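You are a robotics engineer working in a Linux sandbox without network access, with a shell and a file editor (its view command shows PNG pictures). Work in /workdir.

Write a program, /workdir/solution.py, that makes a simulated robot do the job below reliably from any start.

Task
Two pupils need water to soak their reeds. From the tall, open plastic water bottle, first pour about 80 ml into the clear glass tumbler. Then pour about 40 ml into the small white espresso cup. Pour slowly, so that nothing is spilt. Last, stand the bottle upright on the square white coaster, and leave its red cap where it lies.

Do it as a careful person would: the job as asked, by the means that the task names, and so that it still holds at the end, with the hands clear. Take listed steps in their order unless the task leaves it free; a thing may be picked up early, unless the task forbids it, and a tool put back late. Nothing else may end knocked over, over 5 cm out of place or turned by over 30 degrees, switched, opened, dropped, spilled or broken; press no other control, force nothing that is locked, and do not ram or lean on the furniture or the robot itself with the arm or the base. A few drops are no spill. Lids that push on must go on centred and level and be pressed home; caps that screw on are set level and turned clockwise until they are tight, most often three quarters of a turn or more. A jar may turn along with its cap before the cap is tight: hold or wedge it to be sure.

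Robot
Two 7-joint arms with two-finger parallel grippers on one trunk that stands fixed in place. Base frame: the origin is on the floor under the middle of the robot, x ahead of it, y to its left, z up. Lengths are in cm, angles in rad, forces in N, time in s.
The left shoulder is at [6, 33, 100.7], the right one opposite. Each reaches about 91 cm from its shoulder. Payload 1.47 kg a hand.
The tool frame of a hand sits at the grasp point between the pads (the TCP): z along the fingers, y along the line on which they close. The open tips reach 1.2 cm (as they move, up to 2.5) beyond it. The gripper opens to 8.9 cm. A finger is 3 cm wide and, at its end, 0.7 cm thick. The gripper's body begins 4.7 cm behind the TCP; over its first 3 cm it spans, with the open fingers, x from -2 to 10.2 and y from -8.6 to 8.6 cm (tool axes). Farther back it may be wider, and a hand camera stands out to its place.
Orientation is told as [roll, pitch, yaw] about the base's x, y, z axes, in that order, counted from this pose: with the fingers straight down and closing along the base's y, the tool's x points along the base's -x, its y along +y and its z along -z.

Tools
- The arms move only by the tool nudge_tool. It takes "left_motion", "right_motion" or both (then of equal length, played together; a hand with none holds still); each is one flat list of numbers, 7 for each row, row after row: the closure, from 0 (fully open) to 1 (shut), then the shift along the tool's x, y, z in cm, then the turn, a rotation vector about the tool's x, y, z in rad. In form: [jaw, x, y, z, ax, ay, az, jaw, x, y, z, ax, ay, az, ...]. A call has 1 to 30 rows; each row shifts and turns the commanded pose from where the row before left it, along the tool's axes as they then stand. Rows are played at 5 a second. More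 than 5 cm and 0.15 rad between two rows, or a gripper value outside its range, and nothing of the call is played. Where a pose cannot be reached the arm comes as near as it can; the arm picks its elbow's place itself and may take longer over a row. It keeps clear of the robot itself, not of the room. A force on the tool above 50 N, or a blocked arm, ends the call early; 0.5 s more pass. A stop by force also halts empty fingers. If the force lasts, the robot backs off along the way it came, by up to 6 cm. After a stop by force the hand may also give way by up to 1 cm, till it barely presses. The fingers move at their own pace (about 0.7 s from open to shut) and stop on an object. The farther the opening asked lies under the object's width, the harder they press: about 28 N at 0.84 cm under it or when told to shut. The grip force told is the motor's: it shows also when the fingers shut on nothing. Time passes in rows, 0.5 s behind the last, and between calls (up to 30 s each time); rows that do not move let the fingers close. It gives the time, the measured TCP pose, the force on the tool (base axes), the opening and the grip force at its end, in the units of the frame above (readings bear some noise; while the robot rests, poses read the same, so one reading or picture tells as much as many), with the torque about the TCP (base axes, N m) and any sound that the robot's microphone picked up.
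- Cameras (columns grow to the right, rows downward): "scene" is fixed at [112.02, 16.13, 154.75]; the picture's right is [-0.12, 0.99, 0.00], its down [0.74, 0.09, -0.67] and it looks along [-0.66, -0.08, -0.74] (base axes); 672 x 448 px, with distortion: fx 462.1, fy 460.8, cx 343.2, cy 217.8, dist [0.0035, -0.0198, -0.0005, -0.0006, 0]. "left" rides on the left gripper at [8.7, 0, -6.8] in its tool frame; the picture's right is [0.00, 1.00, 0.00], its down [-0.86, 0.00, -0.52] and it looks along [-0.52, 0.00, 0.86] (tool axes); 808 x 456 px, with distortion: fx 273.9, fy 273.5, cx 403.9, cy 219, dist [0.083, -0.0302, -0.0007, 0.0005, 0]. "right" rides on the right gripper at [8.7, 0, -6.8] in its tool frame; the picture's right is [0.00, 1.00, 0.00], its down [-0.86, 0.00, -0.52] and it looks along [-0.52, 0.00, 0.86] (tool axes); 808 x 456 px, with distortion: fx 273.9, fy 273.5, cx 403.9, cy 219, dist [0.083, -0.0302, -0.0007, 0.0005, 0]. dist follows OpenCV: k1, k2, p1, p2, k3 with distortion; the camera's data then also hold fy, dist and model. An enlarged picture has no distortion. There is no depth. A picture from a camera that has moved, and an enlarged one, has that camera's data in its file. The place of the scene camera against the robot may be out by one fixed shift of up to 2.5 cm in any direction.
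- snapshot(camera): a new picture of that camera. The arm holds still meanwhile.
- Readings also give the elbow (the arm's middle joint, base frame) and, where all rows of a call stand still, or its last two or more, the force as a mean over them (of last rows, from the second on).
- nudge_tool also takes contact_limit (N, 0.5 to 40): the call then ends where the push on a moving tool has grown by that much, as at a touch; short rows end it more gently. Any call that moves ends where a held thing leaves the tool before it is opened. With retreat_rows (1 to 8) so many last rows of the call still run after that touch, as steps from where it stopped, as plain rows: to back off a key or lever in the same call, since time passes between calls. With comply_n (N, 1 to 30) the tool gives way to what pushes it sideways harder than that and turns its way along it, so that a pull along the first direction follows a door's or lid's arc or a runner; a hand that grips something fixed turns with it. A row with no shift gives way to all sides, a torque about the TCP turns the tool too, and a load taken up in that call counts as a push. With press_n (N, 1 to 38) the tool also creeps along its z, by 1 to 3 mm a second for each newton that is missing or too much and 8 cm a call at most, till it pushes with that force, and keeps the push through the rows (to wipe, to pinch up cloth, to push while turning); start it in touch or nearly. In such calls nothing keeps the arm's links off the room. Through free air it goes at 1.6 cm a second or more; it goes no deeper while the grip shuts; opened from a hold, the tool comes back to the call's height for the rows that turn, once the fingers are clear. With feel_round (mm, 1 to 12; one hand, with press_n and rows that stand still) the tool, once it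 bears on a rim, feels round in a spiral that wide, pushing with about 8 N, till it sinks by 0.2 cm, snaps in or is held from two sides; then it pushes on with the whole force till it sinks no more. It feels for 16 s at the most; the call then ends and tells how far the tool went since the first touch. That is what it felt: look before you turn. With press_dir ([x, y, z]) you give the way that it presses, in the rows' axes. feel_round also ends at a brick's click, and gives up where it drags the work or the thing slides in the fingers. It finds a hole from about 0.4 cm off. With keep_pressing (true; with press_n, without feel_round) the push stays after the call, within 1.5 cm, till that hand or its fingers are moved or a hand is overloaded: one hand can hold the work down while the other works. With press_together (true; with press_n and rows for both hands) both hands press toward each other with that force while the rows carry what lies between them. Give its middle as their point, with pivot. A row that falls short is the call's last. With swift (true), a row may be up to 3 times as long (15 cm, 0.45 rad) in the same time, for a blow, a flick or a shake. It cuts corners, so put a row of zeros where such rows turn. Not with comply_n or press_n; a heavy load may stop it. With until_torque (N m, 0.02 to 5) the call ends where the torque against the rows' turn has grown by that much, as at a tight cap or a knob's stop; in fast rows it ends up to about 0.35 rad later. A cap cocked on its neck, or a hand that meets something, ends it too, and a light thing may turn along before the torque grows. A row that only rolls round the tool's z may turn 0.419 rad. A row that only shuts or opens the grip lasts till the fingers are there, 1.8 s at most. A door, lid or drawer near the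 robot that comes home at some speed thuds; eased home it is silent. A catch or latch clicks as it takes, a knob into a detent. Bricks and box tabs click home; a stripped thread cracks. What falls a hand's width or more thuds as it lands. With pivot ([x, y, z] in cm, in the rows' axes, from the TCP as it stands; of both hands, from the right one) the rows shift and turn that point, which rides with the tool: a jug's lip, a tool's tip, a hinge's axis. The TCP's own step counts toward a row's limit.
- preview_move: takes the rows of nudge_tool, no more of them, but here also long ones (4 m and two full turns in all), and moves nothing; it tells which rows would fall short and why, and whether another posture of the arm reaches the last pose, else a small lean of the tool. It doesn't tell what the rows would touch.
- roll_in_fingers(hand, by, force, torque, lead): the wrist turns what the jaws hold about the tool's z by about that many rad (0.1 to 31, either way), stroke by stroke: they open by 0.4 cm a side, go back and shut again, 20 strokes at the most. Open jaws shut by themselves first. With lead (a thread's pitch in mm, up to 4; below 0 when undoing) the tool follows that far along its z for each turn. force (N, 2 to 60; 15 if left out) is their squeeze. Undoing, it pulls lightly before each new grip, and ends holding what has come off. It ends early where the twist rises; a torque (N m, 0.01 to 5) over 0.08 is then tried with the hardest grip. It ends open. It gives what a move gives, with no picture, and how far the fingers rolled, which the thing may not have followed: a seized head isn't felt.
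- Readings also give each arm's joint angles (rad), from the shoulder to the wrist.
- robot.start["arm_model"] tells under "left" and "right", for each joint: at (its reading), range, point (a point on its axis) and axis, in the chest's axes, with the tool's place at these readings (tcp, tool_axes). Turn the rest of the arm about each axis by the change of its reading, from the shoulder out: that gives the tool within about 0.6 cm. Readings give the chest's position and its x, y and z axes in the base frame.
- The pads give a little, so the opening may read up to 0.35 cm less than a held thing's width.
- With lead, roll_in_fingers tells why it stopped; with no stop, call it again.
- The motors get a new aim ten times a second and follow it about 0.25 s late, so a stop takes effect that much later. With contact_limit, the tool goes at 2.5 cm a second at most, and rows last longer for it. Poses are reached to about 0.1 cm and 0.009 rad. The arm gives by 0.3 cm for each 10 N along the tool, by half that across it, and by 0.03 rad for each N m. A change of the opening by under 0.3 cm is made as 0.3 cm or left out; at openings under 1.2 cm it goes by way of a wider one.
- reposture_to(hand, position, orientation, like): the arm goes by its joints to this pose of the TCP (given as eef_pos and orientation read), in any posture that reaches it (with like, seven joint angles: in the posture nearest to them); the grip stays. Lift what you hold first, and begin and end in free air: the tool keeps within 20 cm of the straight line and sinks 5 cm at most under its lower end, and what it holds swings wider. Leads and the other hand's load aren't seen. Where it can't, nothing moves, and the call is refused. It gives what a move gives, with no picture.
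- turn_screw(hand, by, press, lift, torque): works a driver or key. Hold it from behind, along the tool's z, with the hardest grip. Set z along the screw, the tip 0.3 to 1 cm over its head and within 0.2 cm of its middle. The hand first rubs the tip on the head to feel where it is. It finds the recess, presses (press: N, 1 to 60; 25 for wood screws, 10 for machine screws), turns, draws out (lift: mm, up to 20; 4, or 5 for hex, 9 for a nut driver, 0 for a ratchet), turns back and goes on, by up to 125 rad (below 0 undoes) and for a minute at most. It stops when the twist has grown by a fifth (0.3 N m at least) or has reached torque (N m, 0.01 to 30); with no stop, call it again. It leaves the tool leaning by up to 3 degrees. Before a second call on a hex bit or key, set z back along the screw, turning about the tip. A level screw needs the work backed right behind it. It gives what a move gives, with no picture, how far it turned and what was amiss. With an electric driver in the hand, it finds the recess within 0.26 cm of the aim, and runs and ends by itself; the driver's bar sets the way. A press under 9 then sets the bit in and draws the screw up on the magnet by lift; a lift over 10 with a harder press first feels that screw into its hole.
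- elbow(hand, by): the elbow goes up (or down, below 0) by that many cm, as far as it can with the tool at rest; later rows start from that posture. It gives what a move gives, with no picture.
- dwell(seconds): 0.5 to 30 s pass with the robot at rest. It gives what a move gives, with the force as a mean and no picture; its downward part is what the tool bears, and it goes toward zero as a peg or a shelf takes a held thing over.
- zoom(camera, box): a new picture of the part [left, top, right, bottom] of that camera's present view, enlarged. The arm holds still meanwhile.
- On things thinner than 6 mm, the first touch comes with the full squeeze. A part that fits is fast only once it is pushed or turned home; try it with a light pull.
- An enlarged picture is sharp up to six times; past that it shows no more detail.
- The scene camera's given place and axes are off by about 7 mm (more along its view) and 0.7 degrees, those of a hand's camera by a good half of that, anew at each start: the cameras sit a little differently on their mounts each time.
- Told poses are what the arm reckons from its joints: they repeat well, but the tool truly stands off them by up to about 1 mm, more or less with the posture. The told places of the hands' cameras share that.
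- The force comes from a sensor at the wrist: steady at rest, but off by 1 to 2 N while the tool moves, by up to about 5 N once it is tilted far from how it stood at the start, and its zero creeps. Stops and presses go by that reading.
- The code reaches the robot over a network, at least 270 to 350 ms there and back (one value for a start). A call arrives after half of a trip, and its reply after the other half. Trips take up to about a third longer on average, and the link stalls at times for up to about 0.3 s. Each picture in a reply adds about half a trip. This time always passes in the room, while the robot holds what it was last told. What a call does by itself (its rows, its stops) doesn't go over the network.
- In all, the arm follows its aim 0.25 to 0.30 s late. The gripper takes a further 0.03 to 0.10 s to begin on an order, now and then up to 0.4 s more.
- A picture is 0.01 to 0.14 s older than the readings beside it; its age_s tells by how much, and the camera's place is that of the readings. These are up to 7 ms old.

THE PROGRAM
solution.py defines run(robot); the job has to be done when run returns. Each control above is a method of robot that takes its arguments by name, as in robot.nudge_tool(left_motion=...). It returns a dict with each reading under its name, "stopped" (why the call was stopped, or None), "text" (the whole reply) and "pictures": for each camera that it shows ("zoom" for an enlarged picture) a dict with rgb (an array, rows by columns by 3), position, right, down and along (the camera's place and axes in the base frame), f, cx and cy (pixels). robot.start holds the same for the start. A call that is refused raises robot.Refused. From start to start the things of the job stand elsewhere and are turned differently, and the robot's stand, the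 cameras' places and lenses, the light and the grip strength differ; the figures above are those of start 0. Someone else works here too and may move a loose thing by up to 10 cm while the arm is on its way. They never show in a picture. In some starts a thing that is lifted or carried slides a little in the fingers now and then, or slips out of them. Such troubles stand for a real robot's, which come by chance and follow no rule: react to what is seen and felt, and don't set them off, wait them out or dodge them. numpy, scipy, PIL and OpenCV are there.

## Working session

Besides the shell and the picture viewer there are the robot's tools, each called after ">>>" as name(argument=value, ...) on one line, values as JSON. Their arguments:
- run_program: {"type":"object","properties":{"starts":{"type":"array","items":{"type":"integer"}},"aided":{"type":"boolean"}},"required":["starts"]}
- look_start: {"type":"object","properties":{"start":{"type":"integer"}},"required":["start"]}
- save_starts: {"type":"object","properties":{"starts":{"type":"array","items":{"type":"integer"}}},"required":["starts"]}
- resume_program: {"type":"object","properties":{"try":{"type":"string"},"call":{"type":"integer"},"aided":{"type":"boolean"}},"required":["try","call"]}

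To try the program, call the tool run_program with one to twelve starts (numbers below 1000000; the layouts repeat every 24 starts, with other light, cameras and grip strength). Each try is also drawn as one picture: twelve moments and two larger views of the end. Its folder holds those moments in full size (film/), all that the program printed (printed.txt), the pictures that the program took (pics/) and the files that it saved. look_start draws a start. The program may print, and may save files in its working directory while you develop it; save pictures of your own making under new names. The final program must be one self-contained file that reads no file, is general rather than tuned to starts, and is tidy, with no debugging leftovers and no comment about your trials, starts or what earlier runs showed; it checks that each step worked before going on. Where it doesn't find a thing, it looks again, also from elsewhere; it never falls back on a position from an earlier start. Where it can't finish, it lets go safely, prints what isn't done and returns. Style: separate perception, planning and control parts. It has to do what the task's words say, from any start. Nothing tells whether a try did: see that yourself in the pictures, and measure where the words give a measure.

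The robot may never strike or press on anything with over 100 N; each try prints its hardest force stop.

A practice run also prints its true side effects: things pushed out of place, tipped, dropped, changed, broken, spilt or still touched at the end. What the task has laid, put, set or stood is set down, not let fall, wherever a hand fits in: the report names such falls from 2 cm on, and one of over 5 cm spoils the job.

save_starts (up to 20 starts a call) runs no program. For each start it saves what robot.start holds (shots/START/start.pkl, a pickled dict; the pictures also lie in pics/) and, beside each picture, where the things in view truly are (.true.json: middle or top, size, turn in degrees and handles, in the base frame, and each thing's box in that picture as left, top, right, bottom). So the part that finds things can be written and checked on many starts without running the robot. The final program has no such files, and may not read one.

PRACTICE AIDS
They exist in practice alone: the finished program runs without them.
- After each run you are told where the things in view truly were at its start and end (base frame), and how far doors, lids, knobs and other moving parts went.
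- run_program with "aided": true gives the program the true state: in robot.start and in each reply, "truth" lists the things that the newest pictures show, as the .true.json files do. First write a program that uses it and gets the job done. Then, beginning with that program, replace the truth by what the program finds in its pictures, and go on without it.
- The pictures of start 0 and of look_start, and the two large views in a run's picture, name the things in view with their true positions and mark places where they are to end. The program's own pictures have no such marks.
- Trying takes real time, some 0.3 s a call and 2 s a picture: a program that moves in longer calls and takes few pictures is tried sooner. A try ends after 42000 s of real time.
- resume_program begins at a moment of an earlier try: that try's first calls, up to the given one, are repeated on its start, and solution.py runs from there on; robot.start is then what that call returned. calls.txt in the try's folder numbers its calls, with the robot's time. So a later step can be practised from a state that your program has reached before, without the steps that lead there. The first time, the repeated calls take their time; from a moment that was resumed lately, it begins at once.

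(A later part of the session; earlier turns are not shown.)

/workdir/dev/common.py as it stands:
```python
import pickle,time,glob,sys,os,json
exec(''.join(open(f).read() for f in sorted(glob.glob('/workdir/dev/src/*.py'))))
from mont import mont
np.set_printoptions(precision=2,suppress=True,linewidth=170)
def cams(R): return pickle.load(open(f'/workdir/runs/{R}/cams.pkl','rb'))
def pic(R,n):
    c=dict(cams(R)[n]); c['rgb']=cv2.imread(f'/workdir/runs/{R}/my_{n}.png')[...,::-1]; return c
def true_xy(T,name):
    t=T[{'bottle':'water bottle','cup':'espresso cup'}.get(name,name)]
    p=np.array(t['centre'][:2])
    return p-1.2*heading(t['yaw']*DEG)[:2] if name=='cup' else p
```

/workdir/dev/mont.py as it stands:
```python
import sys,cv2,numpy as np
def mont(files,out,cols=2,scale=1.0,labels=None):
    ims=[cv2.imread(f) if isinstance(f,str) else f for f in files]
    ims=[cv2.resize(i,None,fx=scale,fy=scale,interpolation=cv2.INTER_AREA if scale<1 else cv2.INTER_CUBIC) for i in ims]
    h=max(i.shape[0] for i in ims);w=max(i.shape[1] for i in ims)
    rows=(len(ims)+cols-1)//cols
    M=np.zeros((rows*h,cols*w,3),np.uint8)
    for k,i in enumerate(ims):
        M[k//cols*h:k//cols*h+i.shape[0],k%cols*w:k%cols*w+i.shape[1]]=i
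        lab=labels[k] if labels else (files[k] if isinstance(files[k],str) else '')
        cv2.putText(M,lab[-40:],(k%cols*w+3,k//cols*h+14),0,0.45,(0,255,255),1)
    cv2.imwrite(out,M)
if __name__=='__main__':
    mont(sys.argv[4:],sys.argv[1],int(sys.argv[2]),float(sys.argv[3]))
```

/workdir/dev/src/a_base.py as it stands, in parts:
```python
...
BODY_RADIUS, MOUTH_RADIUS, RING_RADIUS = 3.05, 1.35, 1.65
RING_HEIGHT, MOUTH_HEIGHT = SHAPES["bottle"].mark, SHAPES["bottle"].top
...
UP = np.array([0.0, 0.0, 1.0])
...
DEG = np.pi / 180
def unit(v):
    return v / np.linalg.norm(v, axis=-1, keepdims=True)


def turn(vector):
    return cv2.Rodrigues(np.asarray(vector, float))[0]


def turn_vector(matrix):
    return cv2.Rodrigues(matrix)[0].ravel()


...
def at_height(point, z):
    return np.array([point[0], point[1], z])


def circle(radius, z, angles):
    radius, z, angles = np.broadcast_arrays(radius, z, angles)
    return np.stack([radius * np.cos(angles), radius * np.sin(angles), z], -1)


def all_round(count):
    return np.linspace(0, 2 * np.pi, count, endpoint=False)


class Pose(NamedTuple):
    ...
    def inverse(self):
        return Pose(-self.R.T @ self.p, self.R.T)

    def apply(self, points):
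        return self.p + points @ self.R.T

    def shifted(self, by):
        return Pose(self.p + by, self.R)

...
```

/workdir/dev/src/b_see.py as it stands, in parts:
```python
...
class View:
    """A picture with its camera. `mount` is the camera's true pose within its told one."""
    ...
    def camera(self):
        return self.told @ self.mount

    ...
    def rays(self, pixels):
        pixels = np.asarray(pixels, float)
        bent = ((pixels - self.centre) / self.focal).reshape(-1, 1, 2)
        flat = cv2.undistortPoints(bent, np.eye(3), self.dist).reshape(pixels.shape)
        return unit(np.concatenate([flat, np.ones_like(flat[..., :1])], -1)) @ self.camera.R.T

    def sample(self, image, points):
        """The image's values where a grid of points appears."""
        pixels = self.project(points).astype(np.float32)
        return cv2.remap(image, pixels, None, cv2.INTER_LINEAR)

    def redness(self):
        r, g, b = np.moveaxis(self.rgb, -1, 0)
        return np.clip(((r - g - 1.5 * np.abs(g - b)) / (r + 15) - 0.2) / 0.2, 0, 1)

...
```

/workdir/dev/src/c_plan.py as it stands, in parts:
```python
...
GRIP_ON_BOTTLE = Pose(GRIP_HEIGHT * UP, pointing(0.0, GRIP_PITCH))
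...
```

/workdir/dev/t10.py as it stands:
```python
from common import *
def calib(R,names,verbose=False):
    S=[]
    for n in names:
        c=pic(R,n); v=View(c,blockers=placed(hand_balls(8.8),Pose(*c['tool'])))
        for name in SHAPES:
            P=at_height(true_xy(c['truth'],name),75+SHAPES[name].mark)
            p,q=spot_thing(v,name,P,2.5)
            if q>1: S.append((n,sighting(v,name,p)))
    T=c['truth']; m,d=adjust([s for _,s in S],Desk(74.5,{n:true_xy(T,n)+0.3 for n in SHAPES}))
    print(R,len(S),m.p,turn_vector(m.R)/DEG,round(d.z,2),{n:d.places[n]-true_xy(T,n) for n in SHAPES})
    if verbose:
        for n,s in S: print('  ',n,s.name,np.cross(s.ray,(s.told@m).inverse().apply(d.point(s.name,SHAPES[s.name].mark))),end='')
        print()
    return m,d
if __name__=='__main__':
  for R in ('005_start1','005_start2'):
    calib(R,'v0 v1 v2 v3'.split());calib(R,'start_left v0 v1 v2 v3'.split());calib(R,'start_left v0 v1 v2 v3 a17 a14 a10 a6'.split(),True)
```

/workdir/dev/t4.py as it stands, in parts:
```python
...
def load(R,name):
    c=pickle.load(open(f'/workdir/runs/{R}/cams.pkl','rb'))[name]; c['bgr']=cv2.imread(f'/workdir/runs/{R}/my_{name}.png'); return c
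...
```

View /workdir/dev/m1.png

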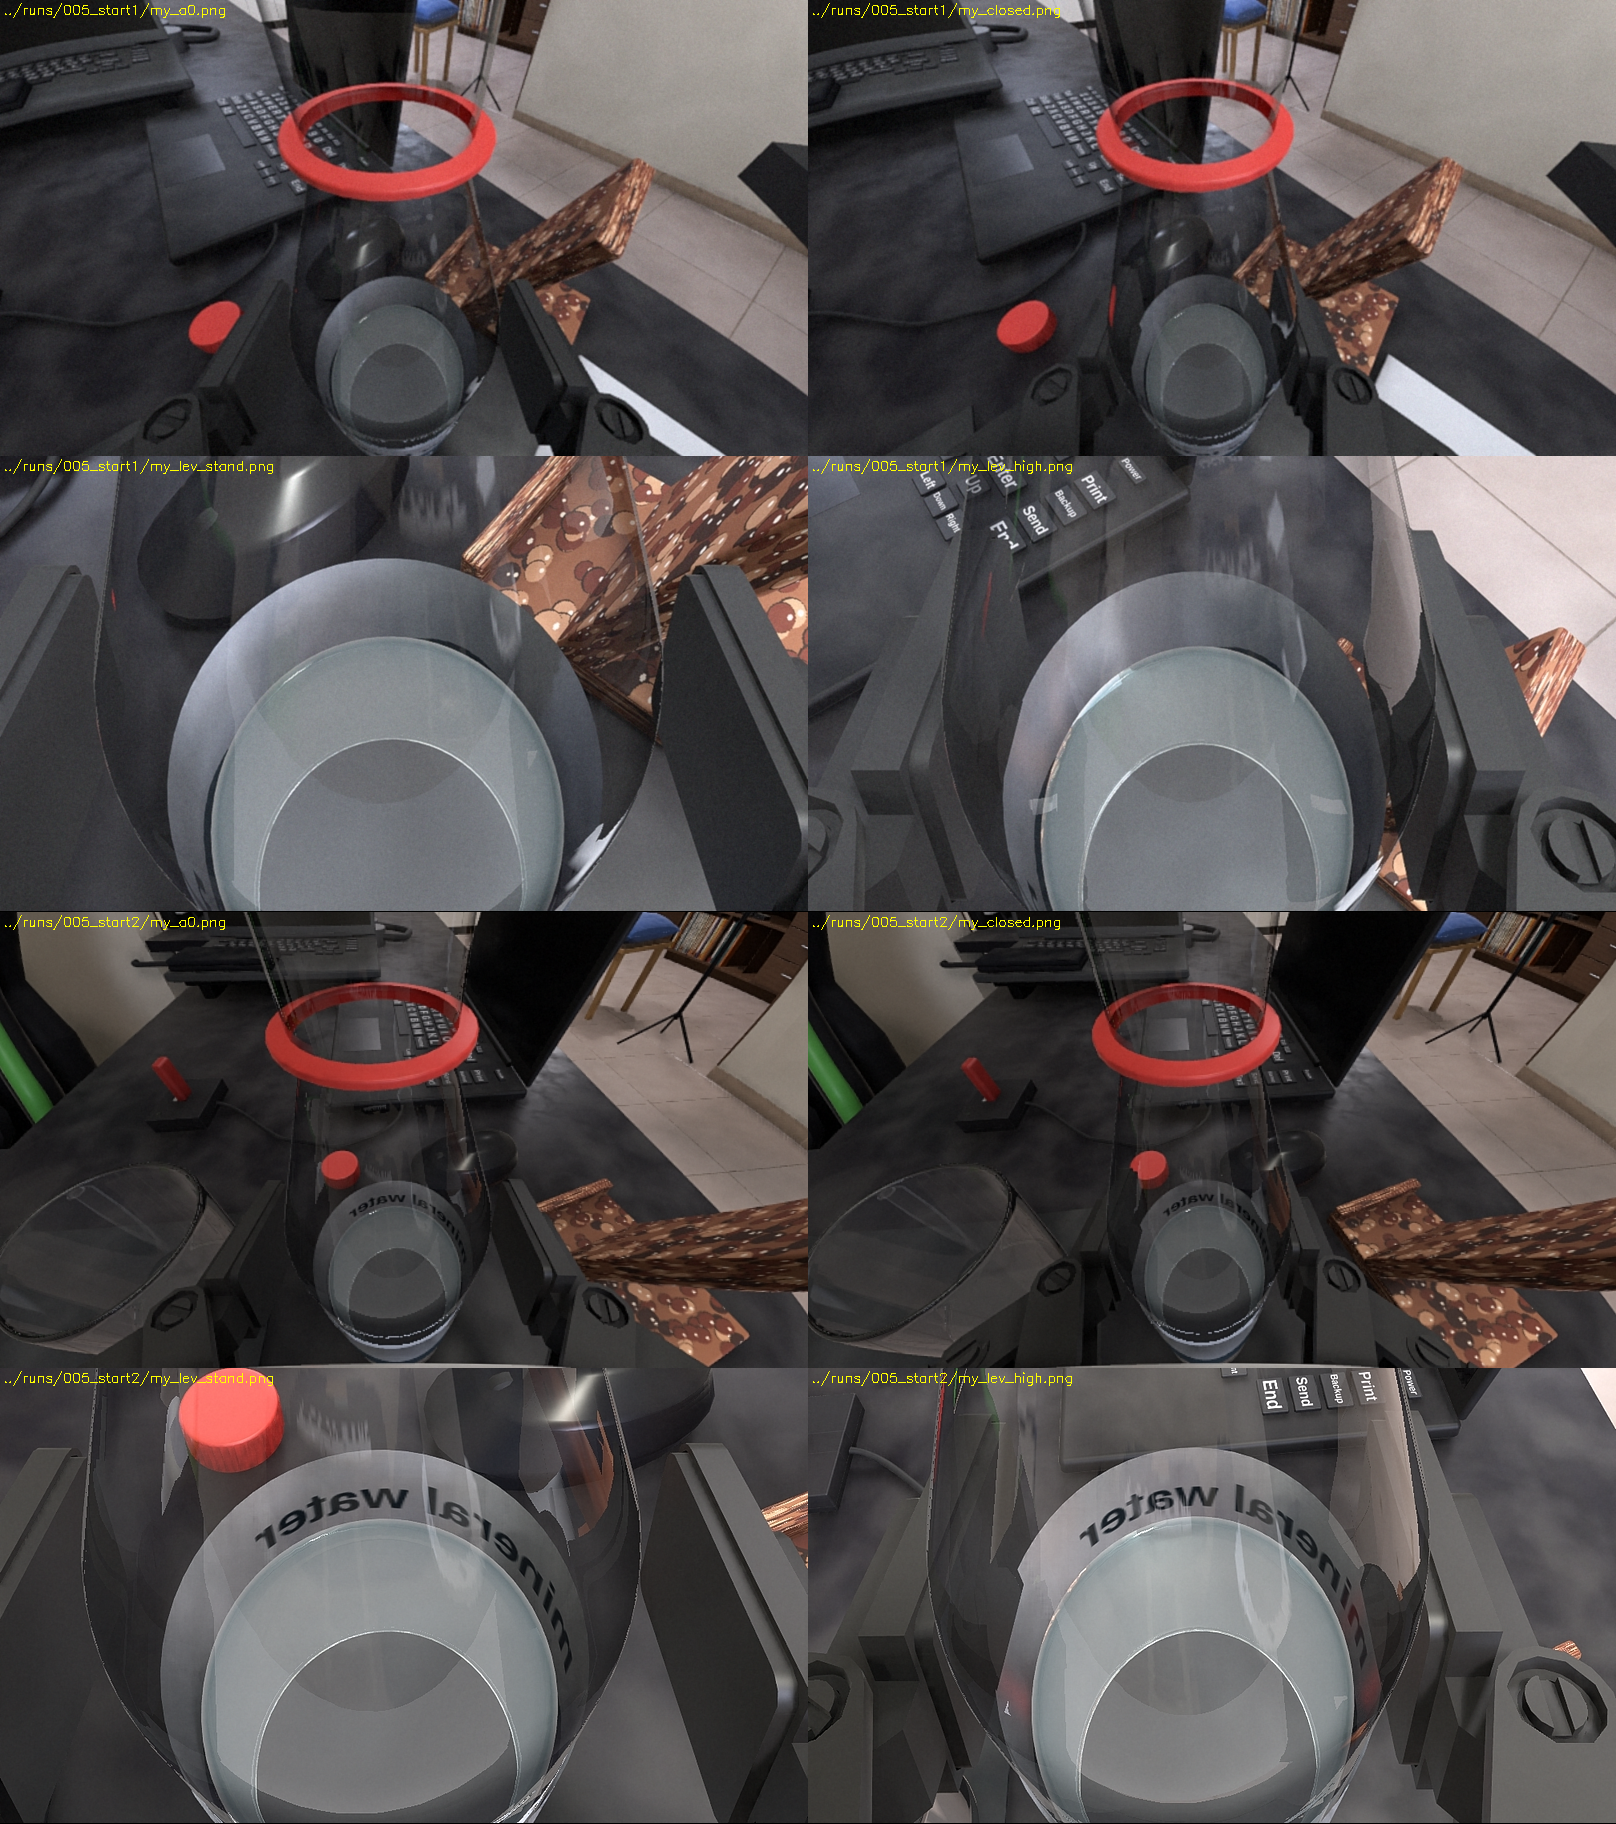

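```bash
cd /workdir/dev && cat > t11.py <<'EOF'
from common import *
from t10 import calib
def ring_outline(view):
    red=(cv2.GaussianBlur(view.redness(),(0,0),1.0)>0.5).astype(np.uint8)
    cs,_=cv2.findContours(cv2.morphologyEx(red,cv2.MORPH_CLOSE,np.ones((3,3))),cv2.RETR_EXTERNAL,cv2.CHAIN_APPROX_NONE)
    c=max(cs,key=lambda c:cv2.contourArea(cv2.convexHull(c)))[:,0].astype(float)
    s=ndimage.gaussian_filter1d(c,4,axis=0,mode='wrap')
    t=unit(np.roll(s,-1,0)-np.roll(s,1,0)+1e-9); n=t[:,::-1]*[-1,1]
    s,n=s[::3],n[::3]
    steps=np.arange(-4,4.01,0.25)
    chroma=view.rgb[...,0]-view.rgb[...,1]
    prof=cv2.remap(chroma,(s[:,None]+steps[:,None]*n[:,None]).astype(np.float32),None,cv2.INTER_LINEAR)
    fall=np.maximum(-np.gradient(prof,axis=1),0)**2+1e-9
    return s+n*(fall@steps/fall.sum(1))[:,None]
def fit_ring(view,guess,tube=0.12,R0=1.65):
    px=ring_outline(view); rays=view.rays(px); eye=view.camera.p
    core=circle(R0-tube,0,all_round(720))
    def pose(x): return guess@Pose(x[:3],turn([x[3],x[4],0]))
    def miss(x):
        P=pose(x); c=P.apply(core)-eye
        d=np.sqrt(np.maximum((c*c).sum(1)-(rays@c.T)**2,0)).min(1)
        o=P.inverse().apply(eye); r=rays@P.R
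        hit=o-r*(o[2]/r[:,2:])
        return np.where(np.linalg.norm(hit,axis=1)<R0-tube,-d,d)-tube
    x=least_squares(miss,np.zeros(5),loss='soft_l1',f_scale=0.03).x
    s=least_squares(miss,x,loss='cauchy',f_scale=0.01)
    return pose(s.x),s.fun,px
if __name__=='__main__':
  M={}
  for R in ('005_start1','005_start2'):
    m,d=calib(R,'start_left v0 v1 v2 v3 a17 a14 a10 a6'.split()); M[R]=tuple(m)
    for tube in (0.08,0.12):
      print(tube)
      for n in 'a10 a6 a3 a0 closed lifted high tumbler_up tumbler_high tumbler_sight tumbler_pre cup_up cup_high cup_sight cup_pre over low open'.split():
        c=pic(R,n); v=View(c,m); tool=Pose(*c['tool'])
        g=tool@GRIP_ON_BOTTLE.inverse()@Pose(RING_HEIGHT*UP,np.eye(3))
        if n[0]=='a': g=Pose(at_height(true_xy(c['truth'],'bottle'),94.6),g.R)
        t=time.time(); P,f,px=fit_ring(v,g,tube); rel=g.inverse()@P
        cen=P.apply(np.array([0,0,10.65-19.6]))
        print(f'{n:14s}',rel.p,turn_vector(rel.R)/DEG,'res %.4f in %.2f'%(np.median(abs(f)),np.mean(abs(f)<0.03)),'centre err',g.R.T@(cen-c['truth']['water bottle']['centre']),'%.2f'%(time.time()-t))
  pickle.dump(M,open('mounts.pkl','wb'))
EOF
python t11.py
```

```text
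005_start1 22 [ 0.24 -0.39  0.09] [0.18 0.2  0.01] 75.12 {'bottle': array([ 0.04, -0.07]), 'tumbler': array([-0.  , -0.02]), 'cup': array([ 0.06, -0.15]), 'coaster': array([-0.03, -0.08])}
0.08
a10            [ 0.12 -0.    0.11] [ 0.36 -1.03  0.  ] res 0.0037 in 1.00 centre err [0.3  0.09 0.16] 0.02
a6             [ 0.06 -0.    0.11] [ 0.28 -0.86  0.  ] res 0.0049 in 1.00 centre err [0.19 0.02 0.16] 0.03
a3             [ 0.07 -0.01  0.11] [ 0.32 -0.92  0.  ] res 0.0036 in 1.00 centre err [0.2  0.01 0.16] 0.05
a0             [0.04 0.01 0.1 ] [ 0.26 -0.86  0.  ] res 0.0022 in 1.00 centre err [0.16 0.02 0.16] 0.05
closed         [ 0.52  0.03 -0.09] [ 0.02 -3.78  0.  ] res 0.0025 in 1.00 centre err [ 1.02 -0.07 -0.12] 0.05
lifted         [ 0.43  0.04 -0.73] [ 0.01 -5.04 -0.  ] res 0.0033 in 1.00 centre err [ 1.14 -0.03 -0.13] 0.04
high           [ 0.46 -0.   -0.73] [ 0.04 -5.11  0.  ] res 0.0037 in 1.00 centre err [ 1.2  -0.04 -0.12] 0.05
tumbler_up     [ 0.29 -0.01 -0.79] [-0.24 -5.37 -0.  ] res 0.0030 in 1.00 centre err [ 1.09 -0.05 -0.08] 0.04
tumbler_high   [-2.39 -0.32  0.91] [-16.12  37.29  -0.  ] res 0.0232 in 0.61 centre err [-7.81 -2.74  3.79] 0.30
tumbler_sight  [-2.42 -0.28  0.95] [-15.73  38.03   0.  ] res 0.0239 in 0.63 centre err [-7.93 -2.64  3.79] 0.90
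tumbler_pre    [-2.34 -0.07  0.92] [-6.   36.71  0.  ] res 0.0232 in 0.67 centre err [-7.77 -0.99  3.47] 0.12
cup_up         [ 0.29  0.01 -0.78] [-0.44 -5.25  0.  ] res 0.0030 in 1.00 centre err [ 1.1  -0.1  -0.06] 0.04
cup_high       [-2.55 -0.12  0.87] [-4.91 40.62 -0.  ] res 0.0228 in 0.63 centre err [-8.33 -0.92  3.82] 0.17
cup_sight      [-2.73 -1.1   2.93] [-31.2  -4.6  -0. ] res 0.0010 in 1.00 centre err [-2.09 -5.75  4.91] 0.20
cup_pre        [-2.5  -0.32  1.63] [-8.98 23.4  -0.  ] res 0.0003 in 1.00 centre err [-6.06 -1.72  3.17] 0.17
over           [-2.65 -0.26  0.83] [ 0.83 44.57 -0.  ] res 0.0119 in 0.65 centre err [-8.93 -0.25  4.3 ] 0.15
low            [-2.64 -0.1   0.78] [-2.09 45.31  0.  ] res 0.0165 in 0.69 centre err [-8.94 -0.48  4.4 ] 0.10
open           [ 0.61 -0.12 -0.95] [ 0.5  -0.14  0.  ] res 0.0036 in 0.99 centre err [ 0.04 -0.04  0.12] 0.05
0.12
a10            [ 0.13 -0.    0.1 ] [ 0.37 -0.07  0.  ] res 0.0046 in 1.00 centre err [0.16 0.09 0.15] 0.02
a6             [0.08 0.   0.1 ] [ 0.26  0.15 -0.  ] res 0.0053 in 1.00 centre err [0.06 0.02 0.15] 0.03
a3             [ 0.09 -0.01  0.09] [0.31 0.01 0.  ] res 0.0043 in 1.00 centre err [0.07 0.01 0.14] 0.04
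a0             [0.05 0.01 0.09] [ 0.22 -0.07 -0.  ] res 0.0023 in 1.00 centre err [0.04 0.02 0.14] 0.05
closed         [ 0.52  0.03 -0.1 ] [-0.02 -3.02 -0.  ] res 0.0025 in 1.00 centre err [ 0.91 -0.07 -0.14] 0.04
lifted         [ 0.43  0.04 -0.74] [-0.02 -4.38 -0.  ] res 0.0031 in 1.00 centre err [ 1.05 -0.03 -0.15] 0.05
high           [ 0.46 -0.   -0.74] [-0.   -4.46  0.  ] res 0.0030 in 1.00 centre err [ 1.1  -0.04 -0.14] 0.04
tumbler_up     [ 0.29 -0.01 -0.8 ] [-0.28 -4.75 -0.  ] res 0.0027 in 1.00 centre err [ 1.   -0.06 -0.1 ] 0.05
tumbler_high   [-3.07 -0.26  0.87] [-3.24 50.02 -0.  ] res 0.0008 in 1.00 centre err [-10.    -0.81   4.79] 1.62
tumbler_sight  [-2.28 -0.22  0.85] [-16.41  37.04   0.  ] res 0.0353 in 0.44 centre err [-7.66 -2.68  3.62] 0.33
tumbler_pre    [-2.24 -0.36  0.86] [-16.38  37.07  -0.  ] res 0.0348 in 0.44 centre err [-7.65 -2.76  3.74] 1.14
cup_up         [ 0.3   0.01 -0.79] [-0.48 -4.62  0.  ] res 0.0027 in 1.00 centre err [ 1.01 -0.1  -0.08] 0.04
cup_high       [-2.54 -0.09  1.67] [-4.23 22.17 -0.  ] res 0.0010 in 1.00 centre err [-5.88 -0.83  3.12] 0.24
cup_sight      [-2.66 -0.94  2.96] [-32.06  -7.86  -0.  ] res 0.0011 in 1.00 centre err [-1.54 -5.7   5.06] 0.22
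cup_pre        [-2.68 -0.84  2.97] [-32.44 -13.52   0.  ] res 0.0010 in 1.00 centre err [-0.72 -5.64  5.3 ] 0.36
over           [-2.55 -0.14  0.76] [-6.8  43.57 -0.  ] res 0.0192 in 0.57 centre err [-8.7  -1.21  4.17] 0.31
low            [-2.56 -0.4   0.73] [ 0.64 44.71  0.  ] res 0.0188 in 0.57 centre err [-8.8  -0.4   4.28] 0.21
open           [ 0.61 -0.12 -0.96] [0.5  0.57 0.  ] res 0.0031 in 0.99 centre err [-0.07 -0.04  0.11] 0.06
005_start2 27 [ 0.33 -0.02 -0.13] [-0.24  0.14  0.44] 75.1 {'bottle': array([-0.  ,  0.08]), 'tumbler': array([0.  , 0.01]), 'cup': array([0.04, 0.09]), 'coaster': array([0.1 , 0.04])}
0.08
a10            [-0.01  0.05  0.05] [ 0.3  -0.92  0.  ] res 0.0054 in 1.00 centre err [0.13 0.09 0.1 ] 0.02
a6             [-0.01  0.05  0.04] [ 0.07 -0.78 -0.  ] res 0.0031 in 1.00 centre err [0.11 0.05 0.09] 0.03
a3             [-0.02  0.05  0.05] [ 0.08 -0.77 -0.  ] res 0.0018 in 1.00 centre err [0.1  0.06 0.1 ] 0.03
a0             [-0.05  0.04  0.05] [-0.07 -0.59 -0.  ] res 0.0020 in 1.00 centre err [0.03 0.03 0.1 ] 0.06
closed         [ 0.44  0.04 -0.2 ] [-0.43 -3.23  0.  ] res 0.0027 in 1.00 centre err [ 0.84  0.02 -0.18] 0.05
lifted         [ 0.45  0.07 -0.2 ] [-0.42 -3.34 -0.  ] res 0.0019 in 1.00 centre err [ 0.85  0.05 -0.17] 0.05
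high           [ 0.43  0.06 -0.23] [-0.36 -3.32  0.  ] res 0.0019 in 1.00 centre err [ 0.85  0.01 -0.13] 0.07
tumbler_up     [ 0.42  0.12 -0.22] [-0.32 -3.36  0.  ] res 0.0023 in 1.00 centre err [ 0.86  0.05 -0.12] 0.05
tumbler_high   [ 0.44  0.1  -0.23] [-0.43 -3.27  0.  ] res 0.0022 in 1.00 centre err [ 0.81  0.07 -0.19] 0.04
tumbler_sight  [ 0.42  0.06 -0.19] [-0.37 -3.21  0.  ] res 0.0019 in 1.00 centre err [ 0.84 -0.01 -0.17] 0.04
tumbler_pre    [ 0.4   0.12 -0.16] [-0.31 -3.24  0.  ] res 0.0019 in 1.00 centre err [ 0.87  0.02 -0.22] 0.04
cup_up         [ 0.48  0.06 -0.22] [-0.41 -3.28 -0.  ] res 0.0020 in 1.00 centre err [ 0.85  0.08 -0.19] 0.04
cup_high       [-2.83 -0.26  1.81] [-5.59 11.79 -0.  ] res 0.0002 in 1.00 centre err [-4.77 -1.16  2.04] 0.08
cup_sight      [-2.94 -0.08  1.6 ] [ 1.26 21.74 -0.  ] res 0.0002 in 1.00 centre err [-6.32  0.12  2.25] 0.09
cup_pre        [-2.94 -0.02  1.6 ] [-4.32 21.52  0.  ] res 0.0002 in 1.00 centre err [-6.32 -0.68  2.17] 0.16
over           [ 0.41  0.06 -0.2 ] [-0.23 -3.23  0.  ] res 0.0022 in 1.00 centre err [ 0.83  0.01 -0.13] 0.04
low            [ 0.45  0.06 -0.22] [-0.24 -3.24 -0.  ] res 0.0024 in 1.00 centre err [ 0.81  0.04 -0.11] 0.04
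open           [ 0.03  0.05 -0.04] [-0.09 -0.37  0.  ] res 0.0020 in 1.00 centre err [0.01 0.05 0.05] 0.06
0.12
a10            [0.01 0.05 0.04] [ 0.26  0.04 -0.  ] res 0.0050 in 1.00 centre err [0.   0.08 0.09] 0.02
a6             [0.02 0.05 0.02] [ 0.04  0.24 -0.  ] res 0.0027 in 1.00 centre err [-0.02  0.05  0.07] 0.02
a3             [0.   0.05 0.04] [0.04 0.2  0.  ] res 0.0019 in 1.00 centre err [-0.04  0.05  0.09] 0.03
a0             [-0.04  0.05  0.04] [-0.16  0.25 -0.  ] res 0.0026 in 1.00 centre err [-0.09  0.01  0.09] 0.03
closed         [ 0.45  0.04 -0.21] [-0.49 -2.42  0.  ] res 0.0024 in 1.00 centre err [ 0.72  0.01 -0.2 ] 0.04
lifted         [ 0.46  0.07 -0.21] [-0.48 -2.53 -0.  ] res 0.0021 in 1.00 centre err [ 0.73  0.04 -0.18] 0.05
high           [ 0.44  0.06 -0.24] [-0.42 -2.52  0.  ] res 0.0019 in 1.00 centre err [ 0.74  0.   -0.15] 0.04
tumbler_up     [ 0.43  0.12 -0.23] [-0.38 -2.57 -0.  ] res 0.0018 in 1.00 centre err [ 0.75  0.04 -0.14] 0.04
tumbler_high   [ 0.45  0.11 -0.24] [-0.51 -2.46 -0.  ] res 0.0018 in 1.00 centre err [ 0.7   0.05 -0.2 ] 0.04
tumbler_sight  [ 0.43  0.06 -0.2 ] [-0.45 -2.41 -0.  ] res 0.0015 in 1.00 centre err [ 0.72 -0.02 -0.19] 0.05
tumbler_pre    [ 0.41  0.12 -0.17] [-0.4  -2.43  0.  ] res 0.0017 in 1.00 centre err [ 0.75  0.01 -0.23] 0.05
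cup_up         [ 0.49  0.06 -0.23] [-0.47 -2.48  0.  ] res 0.0018 in 1.00 centre err [ 0.74  0.07 -0.21] 0.05
cup_high       [-2.16 -0.1   0.78] [-4.08 29.41  0.  ] res 0.0533 in 0.40 centre err [-6.66 -0.75  1.95] 0.18
cup_sight      [-1.97 -0.14  0.74] [-2.49 28.8   0.  ] res 0.0538 in 0.25 centre err [-6.34 -0.5   1.86] 0.11
cup_pre        [-2.15 -0.15  0.81] [-3.13 29.88  0.  ] res 0.0500 in 0.41 centre err [-6.7  -0.62  1.93] 0.18
over           [ 0.42  0.06 -0.21] [-0.3  -2.44  0.  ] res 0.0023 in 1.00 centre err [ 0.72 -0.   -0.15] 0.05
low            [ 0.46  0.06 -0.23] [-0.3  -2.44  0.  ] res 0.0024 in 1.00 centre err [ 0.69  0.04 -0.13] 0.04
open           [ 0.04  0.05 -0.05] [-0.17  0.46  0.  ] res 0.0021 in 1.00 centre err [-0.11  0.04  0.04] 0.04
```

```bash
cd /workdir/dev && cat > t12.py <<'EOF'
from common import *
ims=[];lab=[]
for R,n in (('005_start1','tumbler_high'),('005_start1','cup_pre'),('005_start1','low'),('005_start2','cup_pre')):
    c=pic(R,n); v=View(c); ims+=[c['rgb'][...,::-1].copy(),np.dstack([v.redness()*255]*3).astype(np.uint8)]; lab+=[n,'']
mont(ims,'m1.png',2,1.0,lab)
EOF
python t12.py; grep "in hand" ../runs/005_start*/printed.txt | cut -c1-140
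```

```text
../runs/005_start1/printed.txt:closed in hand [-0.75 -0.1   0.29] 0 5.54 13.4 50.4 71
../runs/005_start1/printed.txt:lifted in hand [-1.34 -0.07  0.43] 0 5.54 13.3 53.0 76
../runs/005_start1/printed.txt:high in hand [-1.36 -0.04  0.42] 0 5.54 13.5 58.6 87
../runs/005_start1/printed.txt:tumbler_up in hand [-1.46 -0.01  0.42] 0 5.51 13.0 64.8 100
../runs/005_start1/printed.txt:tumbler_high in hand [-1.5  -0.1   0.47] 64 5.51 13.4 70.1 111
../runs/005_start1/printed.txt:tumbler_sight in hand [-1.41 -0.1   0.45] 63 5.51 12.6 73.1 117
../runs/005_start1/printed.txt:tumbler_pre in hand [-1.51 -0.05  0.5 ] 64 5.51 13.0 76.4 124
../runs/005_start1/printed.txt:cup_up in hand [-1.47 -0.04  0.41] 1 5.51 12.7 87.5 147
../runs/005_start1/printed.txt:cup_high in hand [-1.56 -0.1   0.38] 63 5.48 11.0 93.0 159
../runs/005_start1/printed.txt:cup_sight in hand [-1.44 -0.02  0.43] 63 5.48 11.4 96.3 165
../runs/005_start1/printed.txt:cup_pre in hand [-1.49 -0.04  0.42] 63 5.48 11.4 98.4 170
../runs/005_start1/printed.txt:over in hand [-1.68 -0.11  0.45] 2 5.48 11.0 112.5 197
../runs/005_start1/printed.txt:low in hand [-1.76 -0.09  0.41] 2 5.48 11.3 116.5 205
../runs/005_start2/printed.txt:closed in hand [-0.79  0.05  0.32] 0 5.53 15.0 51.0 73
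../runs/005_start2/printed.txt:lifted in hand [-0.81  0.05  0.34] 0 5.53 14.1 53.5 78
../runs/005_start2/printed.txt:high in hand [-0.87  0.01  0.33] 0 5.53 14.3 59.4 89
../runs/005_start2/printed.txt:tumbler_up in hand [-0.88 -0.01  0.32] 0 5.53 14.5 64.5 101
../runs/005_start2/printed.txt:tumbler_high in hand [-0.81  0.03  0.36] 64 5.53 14.3 70.0 113
../runs/005_start2/printed.txt:tumbler_sight in hand [-0.8  -0.02  0.3 ] 64 5.53 14.7 72.9 119
../runs/005_start2/printed.txt:tumbler_pre in hand [-0.75 -0.05  0.24] 64 5.53 14.8 75.0 123
../runs/005_start2/printed.txt:cup_up in hand [-0.81  0.08  0.36] 0 5.53 14.3 85.5 144
../runs/005_start2/printed.txt:cup_high in hand [-0.79 -0.04  0.32] 64 5.53 14.2 91.0 156
../runs/005_start2/printed.txt:cup_sight in hand [-0.82  0.01  0.28] 64 5.53 14.4 94.3 163
../runs/005_start2/printed.txt:cup_pre in hand [-0.72 -0.    0.29] 64 5.53 15.0 96.5 167
../runs/005_start2/printed.txt:over in hand [-0.85 -0.02  0.31] 0 5.53 14.6 112.5 198
../runs/005_start2/printed.txt:low in hand [-0.87  0.02  0.39] 0 5.53 14.7 116.3 206
```

View /workdir/dev/m1.png

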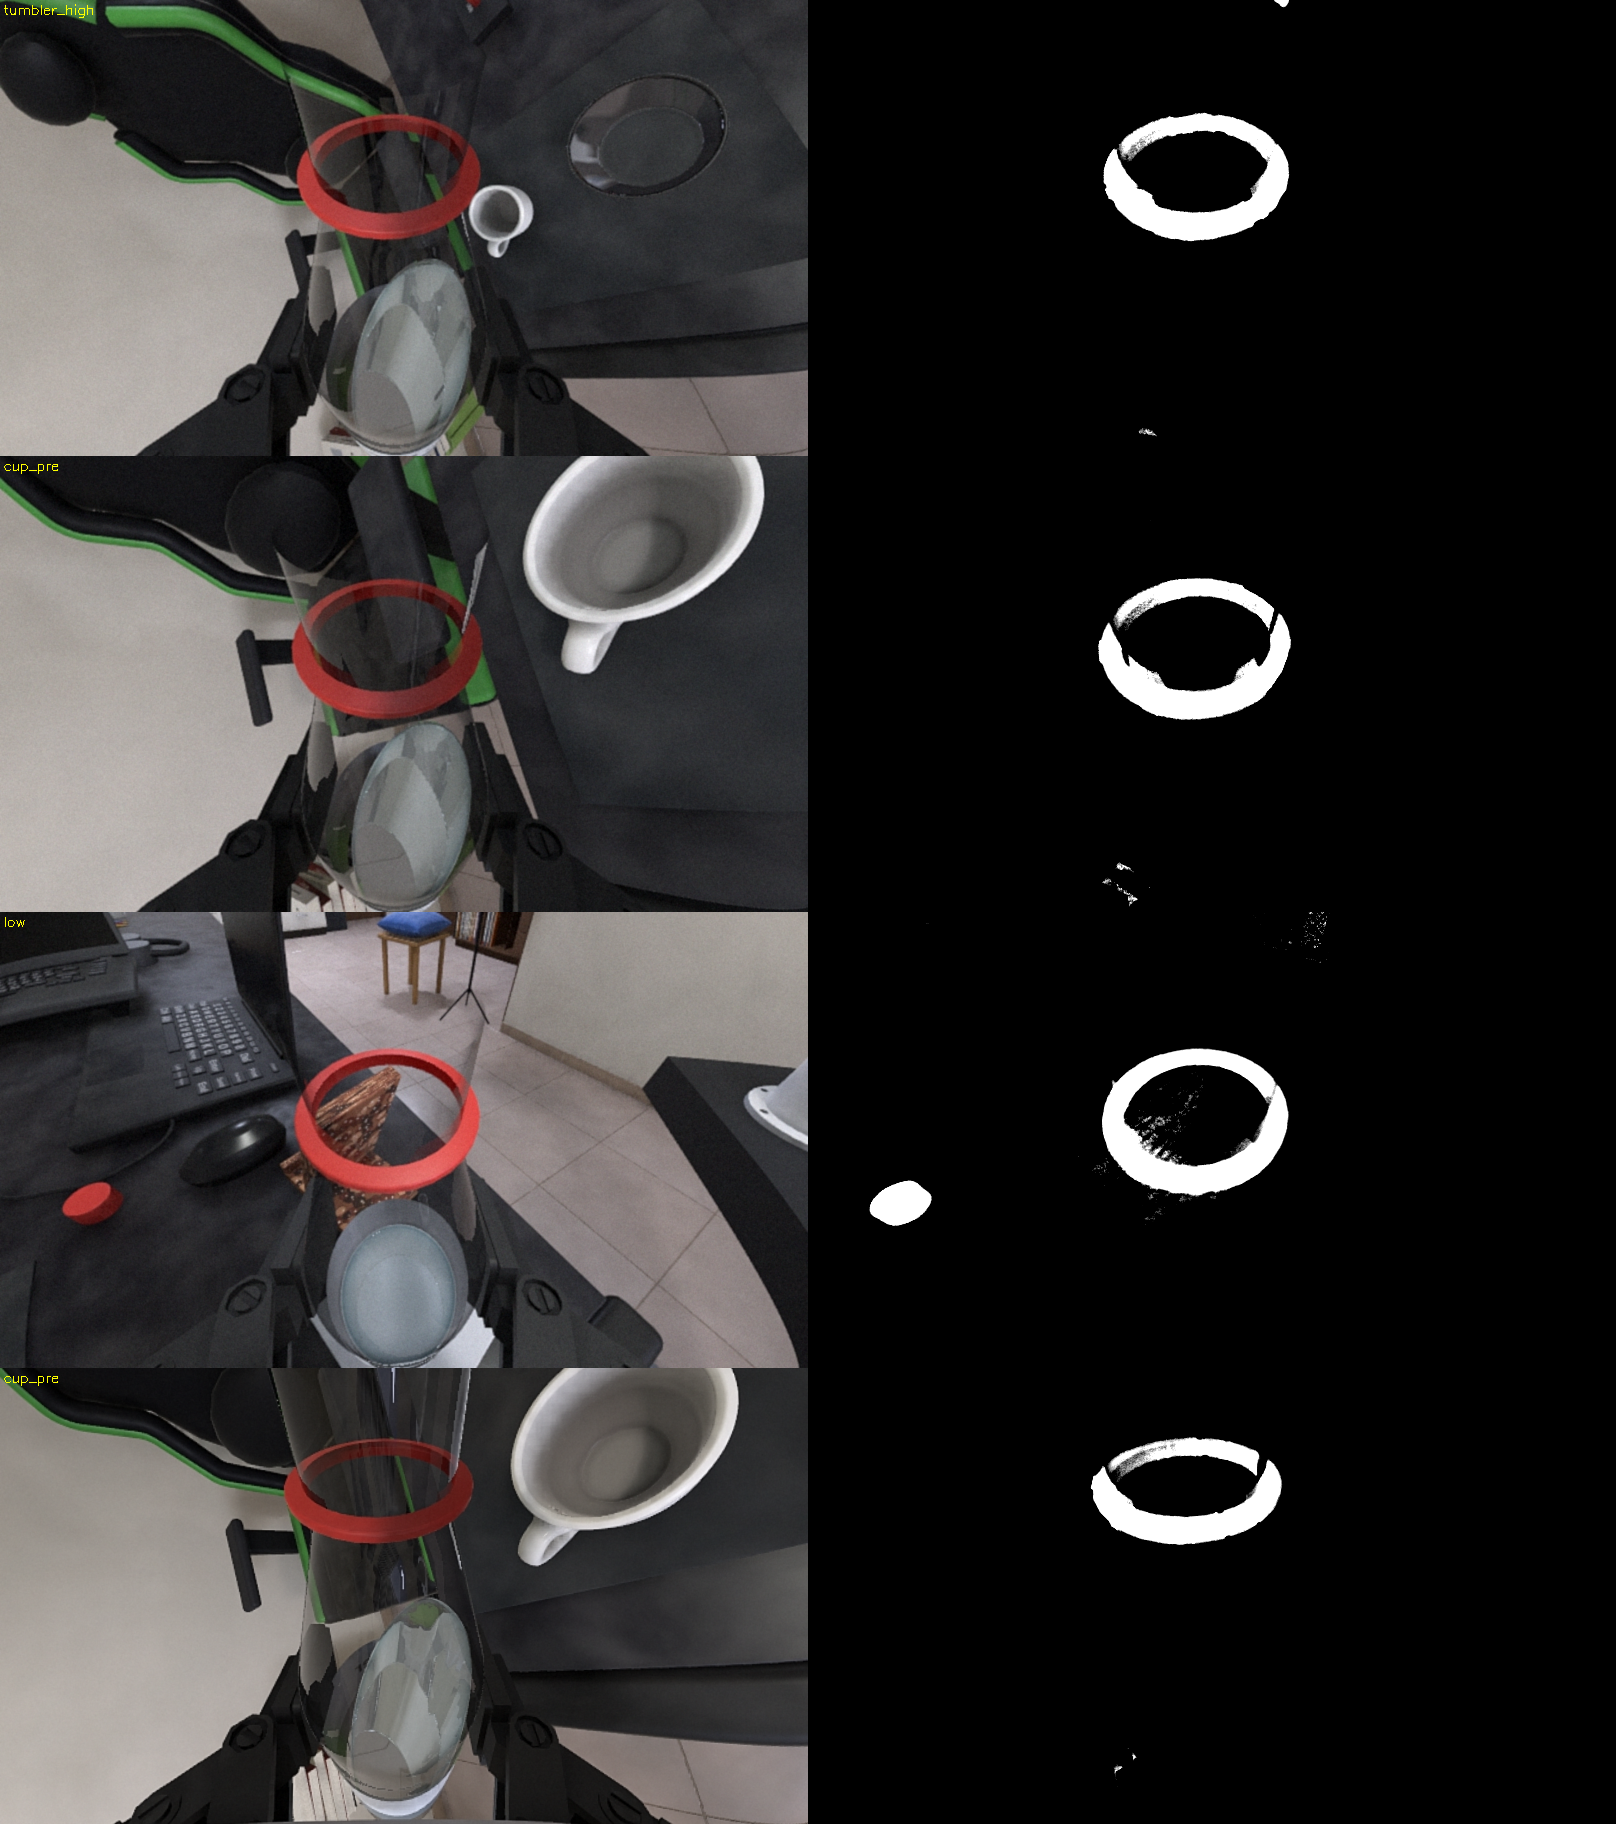

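```bash
cd /workdir/dev && cat > src/b_see2.py <<'EOF'
# ======================================================================================
# Perception: the bottle from close by
# ======================================================================================

RING_TUBE = 0.115       # radius of the ring's rounded edge
RING_ON_BOTTLE = Pose(RING_HEIGHT * UP, np.eye(3))


def squeezed(opening):
    """How the fingers flatten the soft bottle, as a scale along each of its axes."""
    return np.array([1.0, min(1.0, opening / (2 * BODY_RADIUS)), 1.0])


def locate_bottle(view, guess, scale):
    """The bottle's pose from the outline of its ring, or None if it isn't near the guess."""
    ring, angles = guess @ RING_ON_BOTTLE, all_round(120)
    red = cv2.GaussianBlur(view.redness(), (0, 0), 2.0)
    shifts = np.mgrid[-2:2:0.15, -1.5:1.5:0.15, -3:1:0.12].reshape(3, -1, 1).transpose(1, 2, 0)
    on, outside, inside = (view.sample(red, ring.apply(shifts + scale * circle(r, 0, angles[::4]))).mean(1)
                           for r in (RING_RADIUS - 0.15, RING_RADIUS + 0.5, 0.6))
    ring = ring.shifted(ring.R @ shifts[np.argmax(on - outside - inside), 0])

    chroma = view.rgb[..., 0] - view.rgb[..., 1]
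    for reach in (0.25, 0.2, 0.12, 0.08, 0.08):
        spokes = scale * circle(RING_RADIUS - RING_TUBE, 0, angles) @ ring.R.T
        along = np.roll(spokes, -1, 0) - np.roll(spokes, 1, 0)
        outward = unit(np.cross(ring.p + spokes - view.camera.p, along))
        steps = np.linspace(-reach, reach, 41)
        across = (ring.p + spokes)[:, None] + (RING_TUBE + steps[:, None]) * outward[:, None]
        fall = np.maximum(-np.gradient(view.sample(chroma, across), axis=1), 0)
        offsets = fall ** 3 @ steps / ((fall ** 3).sum(1) + 1e-9)
        sharp = fall.sum(1) > 20
        if sharp.mean() < 0.5:
            return None
        J = np.column_stack([outward, np.cross(spokes, outward) @ ring.R[:, :2]])[sharp]
        fit = least_squares(lambda x: J @ x - offsets[sharp], np.zeros(5), loss="soft_l1", f_scale=reach / 15)
        ring = Pose(ring.p + fit.x[:3], ring.R @ turn([*fit.x[3:], 0]))
    fitting = np.sum(np.abs(fit.fun) < 0.025) / len(angles)
    return ring @ RING_ON_BOTTLE.inverse() if fitting > 0.6 else None


EOF
cat > t11.py <<'EOF'
from common import *
M=pickle.load(open('mounts.pkl','rb'))
import re
for R in ('005_start1','005_start2'):
    m=Pose(*M[R]); op={l.split()[0]:float(l.split(']')[1].split()[1]) for l in open(f'../runs/{R}/printed.txt') if 'in hand' in l}
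    for n in 'a17 a14 a10 a6 a3 a0 closed lifted high tumbler_up tumbler_high tumbler_sight tumbler_pre cup_up cup_high cup_sight cup_pre over low open'.split():
        c=pic(R,n); v=View(c,m); tool=Pose(*c['tool'])
        g=tool@GRIP_ON_BOTTLE.inverse()
        if n[0]=='a': g=Pose(at_height(true_xy(c['truth'],'bottle'),75),g.R)
        t=time.time(); P=locate_bottle(v,g,squeezed(op.get(n,8)))
        if P is None: print(n,None); continue
        rel=g.inverse()@P
        cen=P.apply(np.array([0,0,10.65]))
        print(f'{n:14s}',rel.apply(11.5*UP)-11.5*UP,turn_vector(rel.R)/DEG,'tilt %.2f'%(np.arccos(P.R[2,2])/DEG),c['truth']['water bottle']['tilt'],'centre err',g.R.T@(cen-c['truth']['water bottle']['centre']),'%.2f'%(time.time()-t))
EOF
python t11.py
```

```text
a17            [-0.19 -0.    0.42] [ 0.27 -0.61 -0.  ] tilt 0.51 0 centre err [-0.16  0.04  0.47] 0.19
a14            [0.03 0.15 0.19] [ 0.47 -0.19  0.  ] tilt 0.77 0 centre err [0.01 0.11 0.24] 0.16
a10            [0.21 0.11 0.09] [ 0.33 -0.14 -0.  ] tilt 0.59 0 centre err [0.19 0.08 0.14] 0.16
a6             [ 0.07 -0.    0.1 ] [ 0.31  0.08 -0.  ] tilt 0.20 0 centre err [0.07 0.03 0.15] 0.16
a3             [ 0.07 -0.01  0.09] [ 0.45 -0.06 -0.  ] tilt 0.27 0 centre err [0.09 0.03 0.14] 0.15
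a0             [ 0.02 -0.01  0.1 ] [ 0.3  -0.09 -0.  ] tilt 0.13 0 centre err [0.05 0.03 0.15] 0.16
closed         [0.19 0.04 0.1 ] [0.24 0.05 0.  ] tilt 0.15 0 centre err [ 0.1  -0.06  0.05] 0.15
lifted         [ 0.17  0.05 -0.49] [ 0.28 -0.38 -0.  ] tilt 0.80 0 centre err [ 0.1  -0.01  0.07] 0.15
high           [ 0.2   0.01 -0.49] [ 0.28 -0.45  0.  ] tilt 0.82 0 centre err [ 0.15 -0.03  0.08] 0.14
tumbler_up     [ 0.   -0.03 -0.53] [ 0.05 -0.25 -0.  ] tilt 0.19 0 centre err [-0.02 -0.04  0.14] 0.15
tumbler_high   [-0.03 -0.01 -0.58] [-0.07 -0.05 -0.  ] tilt 63.66 64 centre err [-0.09 -0.11  0.14] 0.14
tumbler_sight  [-0.01 -0.02 -0.5 ] [-0.1 -0.2  0. ] tilt 63.57 63 centre err [-0.08 -0.12  0.12] 0.15
tumbler_pre    [-0.04 -0.   -0.54] [-0.13  0.01  0.  ] tilt 63.95 64 centre err [-0.12 -0.06  0.19] 0.18
cup_up         [ 0.   -0.04 -0.52] [-0.17 -0.17 -0.  ] tilt 0.29 1 centre err [-0.01 -0.08  0.16] 0.15
cup_high       [-0.22  0.02 -0.6 ] [ 0.05 -1.24 -0.  ] tilt 63.07 63 centre err [-0.16 -0.07  0.16] 0.15
cup_sight      [-0.16 -0.01 -0.49] [-0.02 -1.27 -0.  ] tilt 63.00 63 centre err [-0.18 -0.04  0.16] 0.15
cup_pre        [-0.19 -0.02 -0.58] [-0.04 -1.22 -0.  ] tilt 63.02 63 centre err [-0.19 -0.06  0.12] 0.15
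over           [-0.27  0.04 -0.82] [ 0.08 -1.54  0.  ] tilt 1.31 2 centre err [-0.25 -0.07  0.07] 0.14
low            [-0.24  0.04 -0.84] [ 0.32 -1.64  0.  ] tilt 1.43 2 centre err [-0.16 -0.04  0.12] 0.14
open           [ 0.53 -0.03 -0.95] [0.63 0.6  0.  ] tilt 0.40 0 centre err [-0.07 -0.02  0.11] 0.15
a17            [-0.21  0.04  0.22] [-0.04  0.22 -0.  ] tilt 0.23 0 centre err [-0.21  0.04  0.27] 0.16
a14            [-0.03  0.11  0.05] [ 0.43 -0.17  0.  ] tilt 0.42 0 centre err [-0.02  0.12  0.1 ] 0.16
a10            [0.03 0.07 0.03] [ 0.26 -0.1  -0.  ] tilt 0.23 0 centre err [0.03 0.08 0.08] 0.16
a6             [-0.    0.04  0.02] [ 0.02  0.08 -0.  ] tilt 0.09 0 centre err [-0.    0.05  0.07] 0.15
a3             [-0.04  0.04  0.04] [ 0.04  0.1  -0.  ] tilt 0.15 0 centre err [-0.03  0.05  0.09] 0.15
a0             [-0.09  0.01  0.04] [-0.11  0.18  0.  ] tilt 0.29 0 centre err [-0.08  0.02  0.09] 0.14
closed         [ 0.02 -0.03 -0.01] [-0.21  0.42 -0.  ] tilt 0.44 0 centre err [-0.09  0.02 -0.01] 0.14
lifted         [ 0.05 -0.   -0.01] [-0.21  0.31 -0.  ] tilt 0.45 0 centre err [-0.08  0.04  0.01] 0.15
high           [ 0.03 -0.   -0.04] [-0.15  0.31 -0.  ] tilt 0.43 0 centre err [-0.07  0.01  0.04] 0.14
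tumbler_up     [ 0.02  0.06 -0.03] [-0.1   0.29  0.  ] tilt 0.33 0 centre err [-0.06  0.05  0.05] 0.16
tumbler_high   [ 0.03  0.03 -0.04] [-0.28  0.39  0.  ] tilt 64.18 64 centre err [-0.11  0.05 -0.01] 0.15
tumbler_sight  [-0.   -0.01  0.  ] [-0.24  0.45  0.  ] tilt 64.14 64 centre err [-0.09 -0.03 -0.  ] 0.14
tumbler_pre    [-0.02  0.06  0.02] [-0.17  0.43  0.  ] tilt 64.00 64 centre err [-0.06  0.   -0.04] 0.16
cup_up         [ 0.07 -0.   -0.04] [-0.19  0.37  0.  ] tilt 0.16 0 centre err [-0.07  0.07 -0.01] 0.15
cup_high       [ 0.03  0.02 -0.03] [-0.26  0.34 -0.  ] tilt 64.06 64 centre err [-0.09 -0.02 -0.02] 0.15
cup_sight      [-0.01  0.03 -0.  ] [-0.16  0.41  0.  ] tilt 64.06 64 centre err [-0.07  0.04  0.01] 0.14
cup_pre        [0.02 0.01 0.02] [-0.18  0.4  -0.  ] tilt 64.04 64 centre err [-0.08  0.   -0.06] 0.14
over           [-0.01  0.02 -0.01] [ 0.01  0.43 -0.  ] tilt 0.46 0 centre err [-0.1   0.    0.04] 0.14
low            [ 0.03  0.02 -0.03] [-0.01  0.44 -0.  ] tilt 0.46 0 centre err [-0.12  0.04  0.06] 0.14
open           [-0.02  0.04 -0.05] [-0.11  0.4   0.  ] tilt 0.29 0 centre err [-0.1   0.05  0.04] 0.14
```

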